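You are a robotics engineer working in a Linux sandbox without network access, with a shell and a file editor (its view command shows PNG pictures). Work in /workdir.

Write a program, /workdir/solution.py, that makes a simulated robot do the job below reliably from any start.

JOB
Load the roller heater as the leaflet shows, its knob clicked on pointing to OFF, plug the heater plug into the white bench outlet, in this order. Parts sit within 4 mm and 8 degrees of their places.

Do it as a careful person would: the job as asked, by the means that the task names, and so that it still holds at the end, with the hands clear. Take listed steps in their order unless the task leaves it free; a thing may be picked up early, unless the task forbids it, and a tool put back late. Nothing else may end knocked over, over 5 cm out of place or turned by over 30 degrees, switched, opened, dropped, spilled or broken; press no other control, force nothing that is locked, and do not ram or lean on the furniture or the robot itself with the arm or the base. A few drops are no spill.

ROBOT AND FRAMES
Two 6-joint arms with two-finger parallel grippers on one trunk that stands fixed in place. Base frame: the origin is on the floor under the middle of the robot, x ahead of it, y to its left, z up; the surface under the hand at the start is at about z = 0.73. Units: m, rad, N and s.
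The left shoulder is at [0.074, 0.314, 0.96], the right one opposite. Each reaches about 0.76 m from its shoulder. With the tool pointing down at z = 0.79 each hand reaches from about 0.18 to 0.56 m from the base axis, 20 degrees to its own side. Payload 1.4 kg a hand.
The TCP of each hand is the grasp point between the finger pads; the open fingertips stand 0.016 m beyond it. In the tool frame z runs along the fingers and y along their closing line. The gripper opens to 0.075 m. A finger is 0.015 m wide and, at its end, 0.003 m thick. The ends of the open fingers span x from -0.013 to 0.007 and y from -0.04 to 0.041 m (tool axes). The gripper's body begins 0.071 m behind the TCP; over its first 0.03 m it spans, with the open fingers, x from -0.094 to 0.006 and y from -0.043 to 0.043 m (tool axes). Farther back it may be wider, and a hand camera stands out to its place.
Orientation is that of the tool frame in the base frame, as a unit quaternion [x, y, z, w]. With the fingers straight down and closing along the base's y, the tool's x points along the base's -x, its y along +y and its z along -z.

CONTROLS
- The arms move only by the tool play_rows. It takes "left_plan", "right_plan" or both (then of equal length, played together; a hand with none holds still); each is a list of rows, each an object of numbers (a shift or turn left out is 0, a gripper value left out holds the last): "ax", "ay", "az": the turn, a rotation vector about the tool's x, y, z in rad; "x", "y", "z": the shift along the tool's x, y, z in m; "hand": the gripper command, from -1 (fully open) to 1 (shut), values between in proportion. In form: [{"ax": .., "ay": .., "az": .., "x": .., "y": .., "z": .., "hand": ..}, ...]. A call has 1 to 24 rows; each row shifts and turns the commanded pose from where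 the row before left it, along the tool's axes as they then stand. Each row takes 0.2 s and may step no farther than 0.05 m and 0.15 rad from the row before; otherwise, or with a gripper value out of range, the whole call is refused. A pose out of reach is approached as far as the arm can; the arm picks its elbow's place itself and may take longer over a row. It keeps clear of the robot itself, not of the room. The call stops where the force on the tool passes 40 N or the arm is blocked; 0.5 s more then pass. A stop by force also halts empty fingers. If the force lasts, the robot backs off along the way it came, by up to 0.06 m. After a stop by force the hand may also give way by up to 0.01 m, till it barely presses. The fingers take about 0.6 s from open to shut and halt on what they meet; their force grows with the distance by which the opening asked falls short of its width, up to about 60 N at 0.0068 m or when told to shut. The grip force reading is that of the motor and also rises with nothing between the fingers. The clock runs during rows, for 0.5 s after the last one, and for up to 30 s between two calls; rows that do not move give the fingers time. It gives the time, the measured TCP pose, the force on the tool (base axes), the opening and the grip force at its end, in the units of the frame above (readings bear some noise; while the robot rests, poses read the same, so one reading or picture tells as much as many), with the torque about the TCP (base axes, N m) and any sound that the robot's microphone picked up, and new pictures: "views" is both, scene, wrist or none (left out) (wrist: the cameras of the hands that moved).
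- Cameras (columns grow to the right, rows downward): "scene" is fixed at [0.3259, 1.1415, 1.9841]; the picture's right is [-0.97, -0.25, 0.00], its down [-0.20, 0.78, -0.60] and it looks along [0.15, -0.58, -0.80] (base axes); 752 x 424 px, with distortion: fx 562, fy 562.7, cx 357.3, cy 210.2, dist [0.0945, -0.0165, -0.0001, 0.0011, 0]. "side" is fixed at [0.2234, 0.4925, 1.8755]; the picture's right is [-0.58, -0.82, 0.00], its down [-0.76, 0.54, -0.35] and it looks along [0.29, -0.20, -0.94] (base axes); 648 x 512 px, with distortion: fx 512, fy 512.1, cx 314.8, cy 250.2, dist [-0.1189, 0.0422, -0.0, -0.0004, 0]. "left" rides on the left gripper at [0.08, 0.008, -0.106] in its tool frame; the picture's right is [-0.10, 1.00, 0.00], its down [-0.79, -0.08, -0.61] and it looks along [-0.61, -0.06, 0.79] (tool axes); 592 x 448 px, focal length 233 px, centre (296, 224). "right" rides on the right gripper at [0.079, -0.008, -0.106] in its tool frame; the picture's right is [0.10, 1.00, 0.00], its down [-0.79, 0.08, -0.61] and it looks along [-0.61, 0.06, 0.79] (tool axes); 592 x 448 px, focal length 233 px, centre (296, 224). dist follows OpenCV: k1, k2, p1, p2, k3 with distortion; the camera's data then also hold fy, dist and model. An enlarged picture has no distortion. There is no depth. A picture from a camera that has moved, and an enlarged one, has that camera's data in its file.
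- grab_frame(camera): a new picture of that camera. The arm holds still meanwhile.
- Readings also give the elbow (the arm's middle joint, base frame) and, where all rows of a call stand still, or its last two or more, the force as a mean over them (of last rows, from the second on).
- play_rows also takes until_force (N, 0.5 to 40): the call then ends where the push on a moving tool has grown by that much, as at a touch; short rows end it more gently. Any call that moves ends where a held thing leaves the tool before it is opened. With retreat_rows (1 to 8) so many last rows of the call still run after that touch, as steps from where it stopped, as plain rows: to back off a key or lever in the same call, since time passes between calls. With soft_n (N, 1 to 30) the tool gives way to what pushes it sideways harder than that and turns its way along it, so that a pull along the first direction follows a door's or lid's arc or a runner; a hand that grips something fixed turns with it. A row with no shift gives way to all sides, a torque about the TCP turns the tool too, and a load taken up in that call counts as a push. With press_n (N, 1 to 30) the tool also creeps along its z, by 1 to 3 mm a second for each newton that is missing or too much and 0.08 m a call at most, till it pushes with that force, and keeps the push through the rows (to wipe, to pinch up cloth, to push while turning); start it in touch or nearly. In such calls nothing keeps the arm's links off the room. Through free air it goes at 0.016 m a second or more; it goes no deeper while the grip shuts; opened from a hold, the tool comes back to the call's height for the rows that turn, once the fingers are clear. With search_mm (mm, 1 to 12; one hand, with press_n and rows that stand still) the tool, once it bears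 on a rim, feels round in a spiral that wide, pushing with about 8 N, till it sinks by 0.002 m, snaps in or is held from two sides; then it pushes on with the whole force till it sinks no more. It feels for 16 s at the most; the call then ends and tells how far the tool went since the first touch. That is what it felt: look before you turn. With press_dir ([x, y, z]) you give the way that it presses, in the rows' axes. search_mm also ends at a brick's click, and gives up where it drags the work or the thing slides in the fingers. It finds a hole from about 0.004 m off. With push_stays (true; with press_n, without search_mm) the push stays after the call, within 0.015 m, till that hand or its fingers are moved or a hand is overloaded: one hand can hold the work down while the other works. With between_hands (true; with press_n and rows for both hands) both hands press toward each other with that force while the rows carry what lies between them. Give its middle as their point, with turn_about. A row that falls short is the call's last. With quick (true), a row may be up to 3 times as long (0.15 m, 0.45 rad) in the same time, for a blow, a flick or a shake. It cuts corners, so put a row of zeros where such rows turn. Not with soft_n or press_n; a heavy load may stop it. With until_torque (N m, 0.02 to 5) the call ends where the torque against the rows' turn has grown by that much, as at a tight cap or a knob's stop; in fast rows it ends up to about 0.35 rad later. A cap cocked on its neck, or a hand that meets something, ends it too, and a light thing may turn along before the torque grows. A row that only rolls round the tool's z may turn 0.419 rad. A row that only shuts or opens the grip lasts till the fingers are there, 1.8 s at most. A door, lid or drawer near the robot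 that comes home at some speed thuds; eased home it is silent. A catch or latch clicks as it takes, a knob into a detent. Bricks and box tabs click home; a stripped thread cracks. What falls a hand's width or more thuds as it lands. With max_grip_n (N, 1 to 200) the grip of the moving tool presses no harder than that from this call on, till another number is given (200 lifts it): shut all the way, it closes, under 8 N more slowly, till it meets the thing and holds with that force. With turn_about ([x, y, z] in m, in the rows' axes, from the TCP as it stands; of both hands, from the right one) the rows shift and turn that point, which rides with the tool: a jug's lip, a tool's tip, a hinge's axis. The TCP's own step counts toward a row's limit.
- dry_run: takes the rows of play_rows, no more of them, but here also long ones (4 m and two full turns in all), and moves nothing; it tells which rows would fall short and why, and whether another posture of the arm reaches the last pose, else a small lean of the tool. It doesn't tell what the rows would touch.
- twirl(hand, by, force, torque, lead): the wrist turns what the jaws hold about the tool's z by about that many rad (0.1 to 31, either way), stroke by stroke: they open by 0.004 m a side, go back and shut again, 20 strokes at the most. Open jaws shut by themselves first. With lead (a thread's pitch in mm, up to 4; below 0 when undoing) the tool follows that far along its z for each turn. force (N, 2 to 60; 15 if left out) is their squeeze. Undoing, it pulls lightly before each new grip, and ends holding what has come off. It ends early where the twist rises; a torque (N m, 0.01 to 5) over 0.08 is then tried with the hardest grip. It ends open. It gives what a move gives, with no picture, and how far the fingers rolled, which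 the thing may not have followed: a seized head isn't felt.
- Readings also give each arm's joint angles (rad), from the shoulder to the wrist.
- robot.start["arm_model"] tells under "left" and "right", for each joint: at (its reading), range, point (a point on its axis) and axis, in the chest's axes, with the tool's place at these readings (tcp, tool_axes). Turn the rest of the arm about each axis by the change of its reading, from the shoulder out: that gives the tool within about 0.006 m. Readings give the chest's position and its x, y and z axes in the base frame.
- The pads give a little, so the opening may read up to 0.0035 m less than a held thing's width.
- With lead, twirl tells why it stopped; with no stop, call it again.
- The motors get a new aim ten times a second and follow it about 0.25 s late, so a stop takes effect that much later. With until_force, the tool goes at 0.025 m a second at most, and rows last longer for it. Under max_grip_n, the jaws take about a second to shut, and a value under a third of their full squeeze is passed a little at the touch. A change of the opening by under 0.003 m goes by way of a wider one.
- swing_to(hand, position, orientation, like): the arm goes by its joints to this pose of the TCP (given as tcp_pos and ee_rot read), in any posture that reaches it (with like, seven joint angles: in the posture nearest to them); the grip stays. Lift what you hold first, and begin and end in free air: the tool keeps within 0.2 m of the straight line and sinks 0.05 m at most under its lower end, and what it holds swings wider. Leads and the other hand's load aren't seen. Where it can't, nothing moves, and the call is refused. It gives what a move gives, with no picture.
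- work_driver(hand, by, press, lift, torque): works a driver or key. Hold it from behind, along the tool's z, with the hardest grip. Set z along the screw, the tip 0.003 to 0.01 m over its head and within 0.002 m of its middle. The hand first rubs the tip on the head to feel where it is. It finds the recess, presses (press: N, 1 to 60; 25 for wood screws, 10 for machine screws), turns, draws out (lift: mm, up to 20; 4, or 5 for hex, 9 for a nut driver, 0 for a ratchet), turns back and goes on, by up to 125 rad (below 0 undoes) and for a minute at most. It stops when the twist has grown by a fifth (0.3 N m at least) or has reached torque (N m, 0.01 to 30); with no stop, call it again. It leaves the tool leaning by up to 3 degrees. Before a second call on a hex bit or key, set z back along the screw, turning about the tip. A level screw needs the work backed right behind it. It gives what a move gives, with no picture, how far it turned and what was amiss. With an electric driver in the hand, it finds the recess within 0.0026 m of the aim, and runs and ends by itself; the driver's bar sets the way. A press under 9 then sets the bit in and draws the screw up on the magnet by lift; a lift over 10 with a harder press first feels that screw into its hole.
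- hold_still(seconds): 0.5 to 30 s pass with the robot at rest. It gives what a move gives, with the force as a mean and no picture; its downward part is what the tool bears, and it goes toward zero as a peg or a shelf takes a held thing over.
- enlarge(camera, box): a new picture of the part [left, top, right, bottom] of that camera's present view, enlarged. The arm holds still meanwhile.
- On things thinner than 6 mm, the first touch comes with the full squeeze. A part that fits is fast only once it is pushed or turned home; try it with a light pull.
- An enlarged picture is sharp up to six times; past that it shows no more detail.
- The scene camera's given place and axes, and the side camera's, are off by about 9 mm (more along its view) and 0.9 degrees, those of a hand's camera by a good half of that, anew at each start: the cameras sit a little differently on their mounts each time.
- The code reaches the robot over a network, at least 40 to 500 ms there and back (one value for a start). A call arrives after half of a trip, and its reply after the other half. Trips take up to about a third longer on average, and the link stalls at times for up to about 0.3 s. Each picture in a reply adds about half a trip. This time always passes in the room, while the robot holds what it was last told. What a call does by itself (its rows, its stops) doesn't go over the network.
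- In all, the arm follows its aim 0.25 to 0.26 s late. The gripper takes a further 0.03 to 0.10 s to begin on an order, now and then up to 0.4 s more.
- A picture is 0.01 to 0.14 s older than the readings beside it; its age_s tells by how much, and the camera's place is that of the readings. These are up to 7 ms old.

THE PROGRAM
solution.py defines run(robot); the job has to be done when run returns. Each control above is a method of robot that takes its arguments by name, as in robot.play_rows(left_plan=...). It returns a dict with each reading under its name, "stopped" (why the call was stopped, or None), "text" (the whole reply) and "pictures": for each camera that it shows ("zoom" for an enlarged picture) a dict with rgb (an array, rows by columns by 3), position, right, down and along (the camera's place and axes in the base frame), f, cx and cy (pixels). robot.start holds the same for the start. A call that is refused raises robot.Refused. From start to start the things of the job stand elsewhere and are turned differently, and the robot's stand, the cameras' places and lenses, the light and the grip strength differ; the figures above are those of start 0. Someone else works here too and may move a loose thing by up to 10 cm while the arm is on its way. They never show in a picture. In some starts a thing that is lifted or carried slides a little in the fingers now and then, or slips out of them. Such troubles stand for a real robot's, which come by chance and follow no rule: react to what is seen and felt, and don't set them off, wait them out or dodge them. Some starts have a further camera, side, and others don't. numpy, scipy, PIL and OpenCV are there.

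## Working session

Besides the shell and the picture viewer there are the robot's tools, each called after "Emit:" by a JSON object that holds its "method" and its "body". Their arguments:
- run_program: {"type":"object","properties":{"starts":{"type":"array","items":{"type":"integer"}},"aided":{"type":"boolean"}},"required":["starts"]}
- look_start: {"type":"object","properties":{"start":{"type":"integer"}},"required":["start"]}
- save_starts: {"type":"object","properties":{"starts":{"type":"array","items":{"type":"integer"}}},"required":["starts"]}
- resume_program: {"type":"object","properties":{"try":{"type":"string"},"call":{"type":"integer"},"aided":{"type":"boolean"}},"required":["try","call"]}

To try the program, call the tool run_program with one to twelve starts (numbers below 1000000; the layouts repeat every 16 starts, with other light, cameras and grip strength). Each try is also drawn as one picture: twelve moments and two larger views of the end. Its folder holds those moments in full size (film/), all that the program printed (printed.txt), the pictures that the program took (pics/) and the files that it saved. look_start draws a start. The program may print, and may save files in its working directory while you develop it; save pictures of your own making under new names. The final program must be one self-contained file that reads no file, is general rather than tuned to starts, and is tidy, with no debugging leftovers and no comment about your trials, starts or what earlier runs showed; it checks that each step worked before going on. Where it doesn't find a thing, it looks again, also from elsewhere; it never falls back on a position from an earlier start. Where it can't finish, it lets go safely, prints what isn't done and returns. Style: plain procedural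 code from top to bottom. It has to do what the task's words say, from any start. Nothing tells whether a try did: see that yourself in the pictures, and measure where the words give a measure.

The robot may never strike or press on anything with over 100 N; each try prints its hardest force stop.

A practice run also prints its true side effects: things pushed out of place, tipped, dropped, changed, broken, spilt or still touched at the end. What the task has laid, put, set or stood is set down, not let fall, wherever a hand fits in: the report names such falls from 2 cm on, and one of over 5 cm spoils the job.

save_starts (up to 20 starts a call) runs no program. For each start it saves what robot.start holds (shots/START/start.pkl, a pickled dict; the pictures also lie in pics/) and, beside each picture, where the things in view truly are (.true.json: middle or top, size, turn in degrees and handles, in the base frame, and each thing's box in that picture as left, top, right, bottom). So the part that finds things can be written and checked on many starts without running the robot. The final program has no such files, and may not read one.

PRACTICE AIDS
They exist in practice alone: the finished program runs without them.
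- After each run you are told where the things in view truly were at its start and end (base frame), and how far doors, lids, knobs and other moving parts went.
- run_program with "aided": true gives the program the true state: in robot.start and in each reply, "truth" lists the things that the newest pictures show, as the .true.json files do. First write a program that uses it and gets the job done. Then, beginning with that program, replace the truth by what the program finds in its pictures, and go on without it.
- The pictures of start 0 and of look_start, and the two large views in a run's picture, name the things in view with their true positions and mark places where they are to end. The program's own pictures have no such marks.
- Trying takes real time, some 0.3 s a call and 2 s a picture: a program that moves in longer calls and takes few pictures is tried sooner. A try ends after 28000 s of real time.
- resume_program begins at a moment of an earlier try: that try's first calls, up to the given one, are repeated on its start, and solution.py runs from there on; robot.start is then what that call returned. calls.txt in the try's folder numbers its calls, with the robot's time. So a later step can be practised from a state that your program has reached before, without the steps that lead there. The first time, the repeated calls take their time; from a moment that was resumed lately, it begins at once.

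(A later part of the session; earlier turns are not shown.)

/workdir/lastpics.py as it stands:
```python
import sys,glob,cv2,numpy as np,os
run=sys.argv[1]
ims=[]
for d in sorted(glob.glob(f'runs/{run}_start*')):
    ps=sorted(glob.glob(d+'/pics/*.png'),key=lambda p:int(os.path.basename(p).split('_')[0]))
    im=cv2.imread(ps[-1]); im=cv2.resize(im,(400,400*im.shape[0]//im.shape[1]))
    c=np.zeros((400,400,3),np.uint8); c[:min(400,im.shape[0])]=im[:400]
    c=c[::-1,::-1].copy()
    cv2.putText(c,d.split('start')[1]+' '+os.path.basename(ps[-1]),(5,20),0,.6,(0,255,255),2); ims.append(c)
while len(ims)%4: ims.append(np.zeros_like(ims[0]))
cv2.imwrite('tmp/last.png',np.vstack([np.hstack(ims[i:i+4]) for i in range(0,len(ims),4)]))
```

Emit:
{"method": "run_program", "body": {"starts": [703,704,705,706,707,708,709,710,711,712,713,714]}}

```text
start 703: the program ran to its end; ended at 1042 s after 574 calls; force stops 0; side effects: none; picture: runs/068_start703/film.png
truly, at the start (base frame, m): large heated roller middle [0.292, -0.116, 0.761], turned -91.0 degrees; large heated roller middle [0.405, -0.213, 0.761], turned -60.0 degrees; large heated roller middle [0.391, 0.259, 0.761], turned -162.0 degrees; large heated roller middle [0.424, -0.13, 0.761], turned 109.0 degrees; medium heated roller middle [0.383, 0.128, 0.761], turned -61.0 degrees; medium heated roller middle [0.412, 0.03, 0.761], turned -136.0 degrees; medium heated roller middle [0.441, 0.222, 0.761], turned 77.0 degrees; medium heated roller middle [0.721, 0.242, 0.761], turned -9.0 degrees; small heated roller middle [0.4, 0.375, 0.761], turned -162.0 degrees; small heated roller middle [0.481, -0.019, 0.761], turned -141.0 degrees; small heated roller middle [0.492, -0.092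, 0.761], turned 174.0 degrees; small heated roller middle [0.431, 0.158, 0.761], turned 139.0 degrees; small heated roller middle [0.361, -0.037, 0.761], turned -169.0 degrees; roller pin pot middle [0.499, 0.601, 0.752], turned 141.0 degrees; clear roller cover middle [0.684, 0.702, 0.779], turned -138.0 degrees; heat knob middle [0.464, 0.325, 0.739], turned -133.0 degrees
truly, at the end (base frame, m): large heated roller middle [0.638, 0.282, 0.803], turned -53.0 degrees; large heated roller middle [0.659, 0.39, 0.803], turned -11.0 degrees; large heated roller middle [0.628, 0.228, 0.803], turned -162.0 degrees; large heated roller middle [0.648, 0.336, 0.803], turned 122.0 degrees; medium heated roller middle [0.596, 0.345, 0.803], turned -61.0 degrees; medium heated roller middle [0.605, 0.4, 0.803], turned -107.0 degrees; medium heated roller middle [0.575, 0.238, 0.803], turned 76.0 degrees; medium heated roller middle [0.585, 0.292, 0.803], turned -41.0 degrees; small heated roller middle [0.529, 0.242, 0.803], turned 176.0 degrees; small heated roller middle [0.544, 0.327, 0.803], turned -111.0 degrees; small heated roller middle [0.56, 0.412, 0.803], turned -157.0 degrees; small heated roller middle [0.537, 0.285, 0.803], turned 148.0 degrees; small heated roller middle [0.552, 0.369, 0.803], turned -130.0 degrees; roller pin pot middle [0.612, 0.161, 0.774], turned 121.0 degrees; clear roller cover middle [0.594, 0.317, 0.815], turned 80.0 degrees; heat knob middle [0.524, 0.177, 0.775], turned -101.0 degrees
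The heater is loaded and plugged in.

start 704: the program ran to its end; ended at 906 s after 553 calls; force stops 0; side effects: none; picture: runs/068_start704/film.png
truly, at the start (base frame, m): large heated roller middle [0.477, 0.337, 0.761], turned -142.0 degrees; large heated roller middle [0.433, 0.075, 0.761], turned -24.0 degrees; large heated roller middle [0.508, 0.097, 0.761], turned -69.0 degrees; large heated roller middle [0.436, -0.225, 0.761], turned 172.0 degrees; medium heated roller middle [0.479, -0.094, 0.761], turned 158.0 degrees; medium heated roller middle [0.441, 0.292, 0.761], turned 103.0 degrees; medium heated roller middle [0.376, 0.279, 0.761], turned 64.0 degrees; medium heated roller middle [0.454, 0.406, 0.761], turned -67.0 degrees; small heated roller middle [0.417, 0.215, 0.761], turned -25.0 degrees; small heated roller middle [0.397, -0.074, 0.761], turned -104.0 degrees; small heated roller middle [0.34, 0.004, 0.761], turned -75.0 degrees; small heated roller middle [0.335, -0.125, 0.761], turned 124.0 degrees; small heated roller middle [0.365, 0.099, 0.761], turned 174.0 degrees; roller pin pot middle [0.486, 0.692, 0.752], turned 125.0 degrees; clear roller cover middle [0.648, 0.608, 0.779], turned -100.0 degrees; heat knob middle [0.381, 0.443, 0.739], turned 22.0 degrees
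truly, at the end (base frame, m): large heated roller middle [0.629, 0.227, 0.803], turned -176.0 degrees; large heated roller middle [0.639, 0.282, 0.803], turned -16.0 degrees; large heated roller middle [0.648, 0.336, 0.803], turned -60.0 degrees; large heated roller middle [0.658, 0.39, 0.803], turned -152.0 degrees; medium heated roller middle [0.605, 0.4, 0.803], turned -165.0 degrees; medium heated roller middle [0.585, 0.292, 0.803], turned 98.0 degrees; medium heated roller middle [0.576, 0.237, 0.803], turned 63.0 degrees; medium heated roller middle [0.596, 0.345, 0.803], turned -90.0 degrees; small heated roller middle [0.529, 0.243, 0.803], turned -18.0 degrees; small heated roller middle [0.552, 0.369, 0.803], turned -68.0 degrees; small heated roller middle [0.544, 0.327, 0.803], turned -37.0 degrees; small heated roller middle [0.559, 0.411, 0.803], turned 172.0 degrees; small heated roller middle [0.537, 0.284, 0.803], turned -168.0 degrees; roller pin pot middle [0.612, 0.161, 0.774], turned 93.0 degrees; clear roller cover middle [0.596, 0.317, 0.815], turned -100.0 degrees; heat knob middle [0.524, 0.177, 0.775], turned -101.0 degrees
The heater is loaded and plugged in.

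start 705: the program ran to its end; ended at 901 s after 550 calls; force stops 0; side effects: none; picture: runs/068_start705/film.png
truly, at the start (base frame, m): large heated roller middle [0.33, 0.051, 0.761], turned 64.0 degrees; large heated roller middle [0.377, -0.134, 0.761], turned 84.0 degrees; large heated roller middle [0.713, 0.347, 0.761], turned -116.0 degrees; large heated roller middle [0.297, -0.083, 0.761], turned -55.0 degrees; medium heated roller middle [0.513, -0.08, 0.761], turned -48.0 degrees; medium heated roller middle [0.737, 0.131, 0.761], turned 143.0 degrees; medium heated roller middle [0.447, 0.154, 0.761], turned -94.0 degrees; medium heated roller middle [0.389, 0.265, 0.761], turned -14.0 degrees; small heated roller middle [0.367, 0.118, 0.761], turned 38.0 degrees; small heated roller middle [0.517, 0.13, 0.761], turned 170.0 degrees; small heated roller middle [0.441, 0.387, 0.761], turned 1.0 degrees; small heated roller middle [0.494, 0.025, 0.761], turned -97.0 degrees; small heated roller middle [0.356, 0.313, 0.761], turned 96.0 degrees; roller pin pot middle [0.408, 0.491, 0.752], turned -127.0 degrees; clear roller cover middle [0.621, 0.697, 0.779], turned -93.0 degrees; heat knob middle [0.457, 0.444, 0.739], turned 51.0 degrees
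truly, at the end (base frame, m): large heated roller middle [0.638, 0.352, 0.803], turned 94.0 degrees; large heated roller middle [0.658, 0.461, 0.803], turned 133.0 degrees; large heated roller middle [0.629, 0.298, 0.803], turned -119.0 degrees; large heated roller middle [0.649, 0.406, 0.803], turned -6.0 degrees; medium heated roller middle [0.605, 0.47, 0.803], turned -9.0 degrees; medium heated roller middle [0.596, 0.416, 0.803], turned 141.0 degrees; medium heated roller middle [0.586, 0.362, 0.803], turned -84.0 degrees; medium heated roller middle [0.576, 0.308, 0.803], turned 4.0 degrees; small heated roller middle [0.544, 0.398, 0.803], turned 58.0 degrees; small heated roller middle [0.552, 0.44, 0.803], turned 178.0 degrees; small heated roller middle [0.537, 0.356, 0.803], turned -20.0 degrees; small heated roller middle [0.56, 0.482, 0.803], turned -78.0 degrees; small heated roller middle [0.529, 0.313, 0.803], turned 95.0 degrees; roller pin pot middle [0.612, 0.231, 0.774], turned -148.0 degrees; clear roller cover middle [0.596, 0.388, 0.815], turned -100.0 degrees; heat knob middle [0.524, 0.248, 0.775], turned -101.0 degrees
The heater is loaded and plugged in.

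start 706: the program ran to its end; ended at 934 s after 526 calls; force stops 0; side effects: none; picture: runs/068_start706/film.png
truly, at the start (base frame, m): large heated roller middle [0.442, -0.094, 0.761], turned -117.0 degrees; large heated roller middle [0.344, 0.052, 0.761], turned -35.0 degrees; large heated roller middle [0.403, 0.113, 0.761], turned 99.0 degrees; large heated roller middle [0.461, -0.193, 0.761], turned -52.0 degrees; medium heated roller middle [0.359, -0.028, 0.761], turned 80.0 degrees; medium heated roller middle [0.507, -0.013, 0.761], turned 134.0 degrees; medium heated roller middle [0.632, -0.248, 0.761], turned 97.0 degrees; medium heated roller middle [0.395, 0.379, 0.761], turned -28.0 degrees; small heated roller middle [0.413, -0.28, 0.761], turned -171.0 degrees; small heated roller middle [0.34, -0.106, 0.761], turned 141.0 degrees; small heated roller middle [0.354, -0.178, 0.761], turned 53.0 degrees; small heated roller middle [0.431, 0.199, 0.761], turned 62.0 degrees; small heated roller middle [0.305, -0.133, 0.761], turned -156.0 degrees; roller pin pot middle [0.483, 0.654, 0.752], turned -117.0 degrees; clear roller cover middle [0.632, 0.551, 0.779], turned -104.0 degrees; heat knob middle [0.471, 0.447, 0.739], turned 125.0 degrees
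truly, at the end (base frame, m): large heated roller middle [0.648, 0.266, 0.803], turned -88.0 degrees; large heated roller middle [0.639, 0.211, 0.803], turned -19.0 degrees; large heated roller middle [0.628, 0.157, 0.803], turned 118.0 degrees; large heated roller middle [0.658, 0.32, 0.803], turned -21.0 degrees; medium heated roller middle [0.586, 0.221, 0.803], turned 120.0 degrees; medium heated roller middle [0.596, 0.275, 0.803], turned 163.0 degrees; medium heated roller middle [0.605, 0.329, 0.803], turned 156.0 degrees; medium heated roller middle [0.576, 0.167, 0.803], turned -48.0 degrees; small heated roller middle [0.56, 0.341, 0.803], turned -121.0 degrees; small heated roller middle [0.537, 0.214, 0.803], turned -121.0 degrees; small heated roller middle [0.552, 0.298, 0.803], turned 91.0 degrees; small heated roller middle [0.529, 0.171, 0.803], turned 68.0 degrees; small heated roller middle [0.545, 0.256, 0.803], turned -107.0 degrees; roller pin pot middle [0.612, 0.09, 0.774], turned -148.0 degrees; clear roller cover middle [0.594, 0.247, 0.815], turned -100.0 degrees; heat knob middle [0.524, 0.107, 0.775], turned -101.0 degrees
The heater is loaded and plugged in.

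start 707: the program ran to its end; ended at 827 s after 509 calls; force stops 0; side effects: none; picture: runs/068_start707/film.png
truly, at the start (base frame, m): large heated roller middle [0.35, 0.126, 0.761], turned -117.0 degrees; large heated roller middle [0.405, 0.067, 0.761], turned 56.0 degrees; large heated roller middle [0.37, 0.195, 0.761], turned 131.0 degrees; large heated roller middle [0.287, -0.008, 0.761], turned 176.0 degrees; medium heated roller middle [0.395, -0.063, 0.761], turned 141.0 degrees; medium heated roller middle [0.379, 0.439, 0.761], turned 35.0 degrees; medium heated roller middle [0.324, -0.092, 0.761], turned -119.0 degrees; medium heated roller middle [0.469, 0.021, 0.761], turned -147.0 degrees; small heated roller middle [0.476, -0.219, 0.761], turned 164.0 degrees; small heated roller middle [0.335, 0.039, 0.761], turned 67.0 degrees; small heated roller middle [0.344, 0.261, 0.761], turned 77.0 degrees; small heated roller middle [0.264, 0.054, 0.761], turned -21.0 degrees; small heated roller middle [0.428, -0.007, 0.761], turned -108.0 degrees; roller pin pot middle [0.423, 0.714, 0.752], turned -158.0 degrees; clear roller cover middle [0.576, 0.754, 0.779], turned 135.0 degrees; heat knob middle [0.523, 0.553, 0.739], turned -62.0 degrees
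truly, at the end (base frame, m): large heated roller middle [0.603, 0.318, 0.803], turned -39.0 degrees; large heated roller middle [0.613, 0.372, 0.803], turned 135.0 degrees; large heated roller middle [0.593, 0.264, 0.803], turned 160.0 degrees; large heated roller middle [0.623, 0.426, 0.803], turned -75.0 degrees; medium heated roller middle [0.56, 0.381, 0.803], turned 170.0 degrees; medium heated roller middle [0.541, 0.273, 0.803], turned 14.0 degrees; medium heated roller middle [0.57, 0.435, 0.803], turned -71.0 degrees; medium heated roller middle [0.55, 0.327, 0.803], turned -158.0 degrees; small heated roller middle [0.525, 0.447, 0.803], turned -156.0 degrees; small heated roller middle [0.501, 0.32, 0.803], turned 97.0 degrees; small heated roller middle [0.493, 0.278, 0.803], turned 107.0 degrees; small heated roller middle [0.509, 0.362, 0.803], turned 37.0 degrees; small heated roller middle [0.517, 0.404, 0.803], turned -79.0 degrees; roller pin pot middle [0.577, 0.196, 0.774], turned 161.0 degrees; clear roller cover middle [0.559, 0.353, 0.815], turned 80.0 degrees; heat knob middle [0.488, 0.213, 0.775], turned -100.0 degrees
The heater is loaded and plugged in.

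start 708: the program ran to its end; ended at 935 s after 566 calls; force stops 0; side effects: none; picture: runs/068_start708/film.png
truly, at the start (base frame, m): large heated roller middle [0.375, 0.026, 0.761], turned -83.0 degrees; large heated roller middle [0.445, -0.233, 0.761], turned -51.0 degrees; large heated roller middle [0.312, -0.118, 0.761], turned -77.0 degrees; large heated roller middle [0.462, -0.085, 0.761], turned 112.0 degrees; medium heated roller middle [0.437, 0.097, 0.761], turned 95.0 degrees; medium heated roller middle [0.513, 0.07, 0.761], turned -110.0 degrees; medium heated roller middle [0.764, 0.182, 0.761], turned 42.0 degrees; medium heated roller middle [0.455, 0.228, 0.761], turned 167.0 degrees; small heated roller middle [0.444, 0.339, 0.761], turned -112.0 degrees; small heated roller middle [0.367, 0.136, 0.761], turned -93.0 degrees; small heated roller middle [0.496, -0.033, 0.761], turned 26.0 degrees; small heated roller middle [0.61, -0.225, 0.761], turned 69.0 degrees; small heated roller middle [0.485, -0.173, 0.761], turned 75.0 degrees; roller pin pot middle [0.455, 0.437, 0.752], turned -82.0 degrees; clear roller cover middle [0.647, 0.623, 0.779], turned -100.0 degrees; heat knob middle [0.434, 0.583, 0.739], turned 161.0 degrees
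truly, at the end (base frame, m): large heated roller middle [0.628, 0.228, 0.803], turned -54.0 degrees; large heated roller middle [0.659, 0.39, 0.803], turned -22.0 degrees; large heated roller middle [0.648, 0.336, 0.803], turned -38.0 degrees; large heated roller middle [0.638, 0.282, 0.803], turned 123.0 degrees; medium heated roller middle [0.595, 0.345, 0.803], turned 114.0 degrees; medium heated roller middle [0.605, 0.4, 0.803], turned -91.0 degrees; medium heated roller middle [0.576, 0.237, 0.803], turned -2.0 degrees; medium heated roller middle [0.586, 0.291, 0.803], turned 166.0 degrees; small heated roller middle [0.529, 0.242, 0.803], turned -122.0 degrees; small heated roller middle [0.537, 0.285, 0.803], turned -74.0 degrees; small heated roller middle [0.544, 0.327, 0.803], turned 56.0 degrees; small heated roller middle [0.56, 0.411, 0.803], turned 131.0 degrees; small heated roller middle [0.552, 0.369, 0.803], turned 114.0 degrees; roller pin pot middle [0.613, 0.16, 0.774], turned -91.0 degrees; clear roller cover middle [0.594, 0.317, 0.815], turned -100.0 degrees; heat knob middle [0.524, 0.177, 0.775], turned -102.0 degrees
The heater is loaded and plugged in.

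start 709: the program ran to its end; ended at 890 s after 509 calls; force stops 0; side effects: none; picture: runs/068_start709/film.png
truly, at the start (base frame, m): large heated roller middle [0.381, 0.25, 0.761], turned -34.0 degrees; large heated roller middle [0.412, -0.173, 0.761], turned -62.0 degrees; large heated roller middle [0.719, 0.15, 0.761], turned -103.0 degrees; large heated roller middle [0.362, -0.049, 0.761], turned -24.0 degrees; medium heated roller middle [0.494, 0.031, 0.761], turned -172.0 degrees; medium heated roller middle [0.44, 0.309, 0.761], turned -7.0 degrees; medium heated roller middle [0.289, 0.129, 0.761], turned -162.0 degrees; medium heated roller middle [0.4, 0.028, 0.761], turned -22.0 degrees; small heated roller middle [0.394, 0.352, 0.761], turned 170.0 degrees; small heated roller middle [0.47, -0.259, 0.761], turned 161.0 degrees; small heated roller middle [0.357, 0.19, 0.761], turned 43.0 degrees; small heated roller middle [0.321, -0.172, 0.761], turned -38.0 degrees; small heated roller middle [0.564, -0.257, 0.761], turned -40.0 degrees; roller pin pot middle [0.498, 0.527, 0.752], turned 145.0 degrees; clear roller cover middle [0.607, 0.651, 0.779], turned 132.0 degrees; heat knob middle [0.454, 0.449, 0.739], turned -20.0 degrees
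truly, at the end (base frame, m): large heated roller middle [0.593, 0.193, 0.803], turned -21.0 degrees; large heated roller middle [0.613, 0.301, 0.803], turned 41.0 degrees; large heated roller middle [0.623, 0.355, 0.803], turned -120.0 degrees; large heated roller middle [0.603, 0.247, 0.803], turned 12.0 degrees; medium heated roller middle [0.57, 0.364, 0.803], turned -150.0 degrees; medium heated roller middle [0.54, 0.202, 0.803], turned -14.0 degrees; medium heated roller middle [0.55, 0.257, 0.803], turned -110.0 degrees; medium heated roller middle [0.559, 0.31, 0.803], turned 11.0 degrees; small heated roller middle [0.494, 0.207, 0.803], turned 153.0 degrees; small heated roller middle [0.517, 0.334, 0.803], turned -155.0 degrees; small heated roller middle [0.501, 0.249, 0.803], turned 56.0 degrees; small heated roller middle [0.509, 0.292, 0.803], turned 15.0 degrees; small heated roller middle [0.524, 0.376, 0.803], turned 26.0 degrees; roller pin pot middle [0.578, 0.126, 0.774], turned 127.0 degrees; clear roller cover middle [0.559, 0.283, 0.815], turned 79.0 degrees; heat knob middle [0.488, 0.142, 0.775], turned -101.0 degrees
The heater is loaded and plugged in.

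start 710: the program ran to its end; ended at 959 s after 522 calls; force stops 0; side effects: none; picture: runs/068_start710/film.png
truly, at the start (base frame, m): large heated roller middle [0.401, -0.078, 0.761], turned -87.0 degrees; large heated roller middle [0.379, -0.211, 0.761], turned -6.0 degrees; large heated roller middle [0.436, 0.313, 0.761], turned 99.0 degrees; large heated roller middle [0.427, -0.288, 0.761], turned -38.0 degrees; medium heated roller middle [0.522, -0.032, 0.761], turned -27.0 degrees; medium heated roller middle [0.396, 0.187, 0.761], turned 124.0 degrees; medium heated roller middle [0.46, -0.137, 0.761], turned 66.0 degrees; medium heated roller middle [0.322, -0.138, 0.761], turned -36.0 degrees; small heated roller middle [0.523, -0.114, 0.761], turned -20.0 degrees; small heated roller middle [0.695, 0.02, 0.761], turned -124.0 degrees; small heated roller middle [0.484, -0.208, 0.761], turned 125.0 degrees; small heated roller middle [0.445, 0.039, 0.761], turned -169.0 degrees; small heated roller middle [0.573, -0.285, 0.761], turned 35.0 degrees; roller pin pot middle [0.512, 0.431, 0.752], turned 147.0 degrees; clear roller cover middle [0.646, 0.557, 0.779], turned -98.0 degrees; heat knob middle [0.461, 0.384, 0.739], turned -126.0 degrees
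truly, at the end (base frame, m): large heated roller middle [0.638, 0.211, 0.803], turned -58.0 degrees; large heated roller middle [0.648, 0.266, 0.803], turned 34.0 degrees; large heated roller middle [0.628, 0.157, 0.803], turned 88.0 degrees; large heated roller middle [0.659, 0.319, 0.803], turned 2.0 degrees; medium heated roller middle [0.585, 0.221, 0.803], turned 2.0 degrees; medium heated roller middle [0.575, 0.167, 0.803], turned 134.0 degrees; medium heated roller middle [0.595, 0.275, 0.803], turned 105.0 degrees; medium heated roller middle [0.605, 0.329, 0.803], turned 13.0 degrees; small heated roller middle [0.537, 0.214, 0.803], turned 0.0 degrees; small heated roller middle [0.552, 0.299, 0.803], turned -145.0 degrees; small heated roller middle [0.544, 0.257, 0.803], turned 155.0 degrees; small heated roller middle [0.528, 0.172, 0.803], turned -151.0 degrees; small heated roller middle [0.56, 0.341, 0.803], turned 96.0 degrees; roller pin pot middle [0.613, 0.09, 0.774], turned 136.0 degrees; clear roller cover middle [0.595, 0.246, 0.815], turned -100.0 degrees; heat knob middle [0.524, 0.107, 0.775], turned -101.0 degrees
The heater is loaded and plugged in.

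start 711: the program ran to its end; ended at 981 s after 540 calls; force stops 0; side effects: none; picture: runs/068_start711/film.png
truly, at the start (base frame, m): large heated roller middle [0.378, 0.239, 0.761], turned 96.0 degrees; large heated roller middle [0.397, 0.166, 0.761], turned 124.0 degrees; large heated roller middle [0.518, 0.016, 0.761], turned 27.0 degrees; large heated roller middle [0.502, -0.215, 0.761], turned 153.0 degrees; medium heated roller middle [0.378, 0.073, 0.761], turned -1.0 degrees; medium heated roller middle [0.432, 0.043, 0.761], turned -63.0 degrees; medium heated roller middle [0.419, -0.099, 0.761], turned 129.0 degrees; medium heated roller middle [0.441, 0.42, 0.761], turned -33.0 degrees; small heated roller middle [0.423, -0.186, 0.761], turned 52.0 degrees; small heated roller middle [0.484, -0.087, 0.761], turned 170.0 degrees; small heated roller middle [0.465, -0.008, 0.761], turned -65.0 degrees; small heated roller middle [0.424, -0.033, 0.761], turned 118.0 degrees; small heated roller middle [0.384, -0.262, 0.761], turned -89.0 degrees; roller pin pot middle [0.574, 0.446, 0.752], turned -94.0 degrees; clear roller cover middle [0.651, 0.64, 0.779], turned -83.0 degrees; heat knob middle [0.484, 0.378, 0.739], turned -112.0 degrees
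truly, at the end (base frame, m): large heated roller middle [0.628, 0.157, 0.803], turned 94.0 degrees; large heated roller middle [0.638, 0.212, 0.803], turned 123.0 degrees; large heated roller middle [0.648, 0.265, 0.803], turned 16.0 degrees; large heated roller middle [0.659, 0.319, 0.803], turned 161.0 degrees; medium heated roller middle [0.585, 0.221, 0.803], turned 27.0 degrees; medium heated roller middle [0.596, 0.275, 0.803], turned -34.0 degrees; medium heated roller middle [0.605, 0.329, 0.803], turned 177.0 degrees; medium heated roller middle [0.576, 0.167, 0.803], turned -65.0 degrees; small heated roller middle [0.552, 0.299, 0.803], turned 91.0 degrees; small heated roller middle [0.544, 0.256, 0.803], turned -170.0 degrees; small heated roller middle [0.529, 0.172, 0.803], turned -78.0 degrees; small heated roller middle [0.537, 0.214, 0.803], turned 146.0 degrees; small heated roller middle [0.56, 0.341, 0.803], turned -43.0 degrees; roller pin pot middle [0.613, 0.09, 0.774], turned -95.0 degrees; clear roller cover middle [0.595, 0.246, 0.815], turned -100.0 degrees; heat knob middle [0.524, 0.107, 0.775], turned -99.0 degrees
The heater is loaded and plugged in.

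start 712: the program ran to its end; ended at 891 s after 524 calls; force stops 0; side effects: none; picture: runs/068_start712/film.png
truly, at the start (base frame, m): large heated roller middle [0.459, 0.346, 0.761], turned 177.0 degrees; large heated roller middle [0.402, 0.06, 0.761], turned 6.0 degrees; large heated roller middle [0.687, 0.092, 0.761], turned 43.0 degrees; large heated roller middle [0.511, 0.048, 0.761], turned -140.0 degrees; medium heated roller middle [0.685, -0.169, 0.761], turned 67.0 degrees; medium heated roller middle [0.39, -0.086, 0.761], turned 54.0 degrees; medium heated roller middle [0.361, -0.156, 0.761], turned -59.0 degrees; medium heated roller middle [0.505, 0.417, 0.761], turned -25.0 degrees; small heated roller middle [0.481, -0.036, 0.761], turned -66.0 degrees; small heated roller middle [0.423, 0.127, 0.761], turned -8.0 degrees; small heated roller middle [0.389, 0.258, 0.761], turned 16.0 degrees; small heated roller middle [0.44, -0.198, 0.761], turned -159.0 degrees; small heated roller middle [0.436, 0.229, 0.761], turned -37.0 degrees; roller pin pot middle [0.457, 0.454, 0.752], turned 116.0 degrees; clear roller cover middle [0.568, 0.66, 0.779], turned -92.0 degrees; heat knob middle [0.385, 0.362, 0.739], turned 123.0 degrees
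truly, at the end (base frame, m): large heated roller middle [0.628, 0.227, 0.803], turned 156.0 degrees; large heated roller middle [0.638, 0.282, 0.803], turned 16.0 degrees; large heated roller middle [0.658, 0.39, 0.803], turned 22.0 degrees; large heated roller middle [0.648, 0.336, 0.803], turned -141.0 degrees; medium heated roller middle [0.605, 0.4, 0.803], turned 148.0 degrees; medium heated roller middle [0.586, 0.292, 0.803], turned 94.0 degrees; medium heated roller middle [0.596, 0.345, 0.803], turned -11.0 degrees; medium heated roller middle [0.575, 0.237, 0.803], turned -26.0 degrees; small heated roller middle [0.552, 0.369, 0.803], turned -37.0 degrees; small heated roller middle [0.544, 0.327, 0.803], turned 11.0 degrees; small heated roller middle [0.529, 0.243, 0.803], turned 15.0 degrees; small heated roller middle [0.56, 0.412, 0.803], turned -118.0 degrees; small heated roller middle [0.537, 0.285, 0.803], turned -38.0 degrees; roller pin pot middle [0.612, 0.161, 0.774], turned 105.0 degrees; clear roller cover middle [0.594, 0.317, 0.815], turned -100.0 degrees; heat knob middle [0.524, 0.177, 0.775], turned -102.0 degrees
The heater is loaded and plugged in.

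start 713: the program ran to its end; ended at 920 s after 544 calls; force stops 0; side effects: none; picture: runs/068_start713/film.png
truly, at the start (base frame, m): large heated roller middle [0.385, -0.202, 0.761], turned -176.0 degrees; large heated roller middle [0.407, 0.258, 0.761], turned 107.0 degrees; large heated roller middle [0.39, 0.137, 0.761], turned 101.0 degrees; large heated roller middle [0.552, -0.24, 0.761], turned 48.0 degrees; medium heated roller middle [0.488, -0.107, 0.761], turned -125.0 degrees; medium heated roller middle [0.458, 0.091, 0.761], turned -80.0 degrees; medium heated roller middle [0.367, 0.201, 0.761], turned -149.0 degrees; medium heated roller middle [0.301, 0.158, 0.761], turned -40.0 degrees; small heated roller middle [0.311, 0.003, 0.761], turned -125.0 degrees; small heated roller middle [0.32, -0.118, 0.761], turned 42.0 degrees; small heated roller middle [0.337, 0.065, 0.761], turned -20.0 degrees; small heated roller middle [0.433, 0.034, 0.761], turned 56.0 degrees; small heated roller middle [0.429, -0.149, 0.761], turned -97.0 degrees; roller pin pot middle [0.375, 0.378, 0.752], turned 123.0 degrees; clear roller cover middle [0.597, 0.629, 0.779], turned 48.0 degrees; heat knob middle [0.426, 0.464, 0.739], turned 140.0 degrees
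truly, at the end (base frame, m): large heated roller middle [0.613, 0.301, 0.803], turned -146.0 degrees; large heated roller middle [0.593, 0.192, 0.803], turned 86.0 degrees; large heated roller middle [0.603, 0.247, 0.803], turned 111.0 degrees; large heated roller middle [0.623, 0.355, 0.803], turned 136.0 degrees; medium heated roller middle [0.57, 0.364, 0.803], turned -95.0 degrees; medium heated roller middle [0.56, 0.311, 0.803], turned -20.0 degrees; medium heated roller middle [0.54, 0.202, 0.803], turned -141.0 degrees; medium heated roller middle [0.55, 0.256, 0.803], turned 10.0 degrees; small heated roller middle [0.509, 0.292, 0.803], turned -84.0 degrees; small heated roller middle [0.517, 0.334, 0.803], turned 92.0 degrees; small heated roller middle [0.493, 0.207, 0.803], turned 10.0 degrees; small heated roller middle [0.501, 0.25, 0.803], turned 86.0 degrees; small heated roller middle [0.524, 0.376, 0.803], turned -56.0 degrees; roller pin pot middle [0.577, 0.125, 0.774], turned 152.0 degrees; clear roller cover middle [0.559, 0.282, 0.815], turned -100.0 degrees; heat knob middle [0.488, 0.142, 0.775], turned -101.0 degrees
The heater is loaded and plugged in.

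start 714: the program ran to its end; ended at 1021 s after 612 calls; force stops 0; side effects: none; picture: runs/068_start714/film.png
truly, at the start (base frame, m): large heated roller middle [0.361, -0.018, 0.761], turned -80.0 degrees; large heated roller middle [0.679, -0.143, 0.761], turned -29.0 degrees; large heated roller middle [0.513, 0.138, 0.761], turned -86.0 degrees; large heated roller middle [0.29, -0.078, 0.761], turned 144.0 degrees; medium heated roller middle [0.365, -0.157, 0.761], turned 72.0 degrees; medium heated roller middle [0.739, 0.278, 0.761], turned 134.0 degrees; medium heated roller middle [0.404, 0.309, 0.761], turned 17.0 degrees; medium heated roller middle [0.413, 0.233, 0.761], turned -7.0 degrees; small heated roller middle [0.461, 0.075, 0.761], turned 6.0 degrees; small heated roller middle [0.292, 0.066, 0.761], turned -112.0 degrees; small heated roller middle [0.488, -0.088, 0.761], turned -100.0 degrees; small heated roller middle [0.456, -0.017, 0.761], turned -102.0 degrees; small heated roller middle [0.466, 0.172, 0.761], turned -158.0 degrees; roller pin pot middle [0.391, 0.478, 0.752], turned -118.0 degrees; clear roller cover middle [0.585, 0.77, 0.779], turned -98.0 degrees; heat knob middle [0.416, 0.409, 0.739], turned -53.0 degrees
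truly, at the end (base frame, m): large heated roller middle [0.638, 0.353, 0.803], turned -30.0 degrees; large heated roller middle [0.659, 0.461, 0.803], turned 32.0 degrees; large heated roller middle [0.628, 0.298, 0.803], turned -71.0 degrees; large heated roller middle [0.648, 0.407, 0.803], turned -165.0 degrees; medium heated roller middle [0.605, 0.471, 0.803], turned 133.0 degrees; medium heated roller middle [0.596, 0.416, 0.803], turned 143.0 degrees; medium heated roller middle [0.575, 0.308, 0.803], turned 6.0 degrees; medium heated roller middle [0.586, 0.362, 0.803], turned -7.0 degrees; small heated roller middle [0.537, 0.355, 0.803], turned 26.0 degrees; small heated roller middle [0.544, 0.398, 0.803], turned -72.0 degrees; small heated roller middle [0.56, 0.482, 0.803], turned -70.0 degrees; small heated roller middle [0.552, 0.44, 0.803], turned -73.0 degrees; small heated roller middle [0.529, 0.313, 0.803], turned -139.0 degrees; roller pin pot middle [0.613, 0.231, 0.774], turned -128.0 degrees; clear roller cover middle [0.594, 0.389, 0.815], turned 80.0 degrees; heat knob middle [0.524, 0.248, 0.775], turned -100.0 degrees
The heater is loaded and plugged in.
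```

```bash
cd /workdir; python lastpics.py 068; cmp solution.py old/final_v5.py && echo same; ls runs/068_start714; python - <<'E'
import ast,re
s=open('/workdir/solution.py').read();t=ast.parse(s)
names=[n.name for n in t.body if isinstance(n,ast.FunctionDef)]
for n in t.body:
    if isinstance(n,ast.Assign):
        names+=[x.id for tg in n.targets for x in ast.walk(tg) if isinstance(x,ast.Name)]
print('unused',[n for n in names if len(re.findall(r'\b'+n+r'\b',s))<2],'dups',{n for n in names if names.count(n)>1})
print('classes',[n.name for n in ast.walk(t) if isinstance(n,ast.ClassDef)],'longest line',max(map(len,s.splitlines())))
E
grep -n -i "trial run\|earlier run\|start [0-9]\|truth\|pickle\|debug\|todo" solution.py; head -30 solution.py
```

```text
same
calls.txt
film
film.png
pics
printed.txt
solution.py
unused ['run'] dups set()
classes [] longest line 132
"""Load the roller heater as its leaflet shows and plug it into the bench outlet.

The arms' readings are several millimetres and degrees off, so both arms are first calibrated by looking at
the heater with their hand cameras. Everything else is found in hand-camera pictures too: first roughly, by
colour in a picture laid flat on a level plane, then exactly, by fitting the edges of a simple model.
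Poses are 4 x 4 matrices in the base frame; lengths are in metres and angles in radians.
"""
import cv2
import numpy as np
from scipy.spatial.transform import Rotation

AXES = np.eye(3)
UP = AXES[2]
DEGREE = np.pi / 180
BENCH_Z = 0.73

ARMS = {}     # per hand: commanded pose, latest readings, calibration and what it carries
WORLD = {}    # what has been found: the heater, the outlet and the loose things


# ---------------------------------------------------------------- geometry

def unit(v):
    v = np.asarray(v, float)
    return v / np.maximum(np.linalg.norm(v, axis=-1, keepdims=True), 1e-12)


def wrapped(angle):
    return (angle + np.pi) % (2 * np.pi) - np.pi
```

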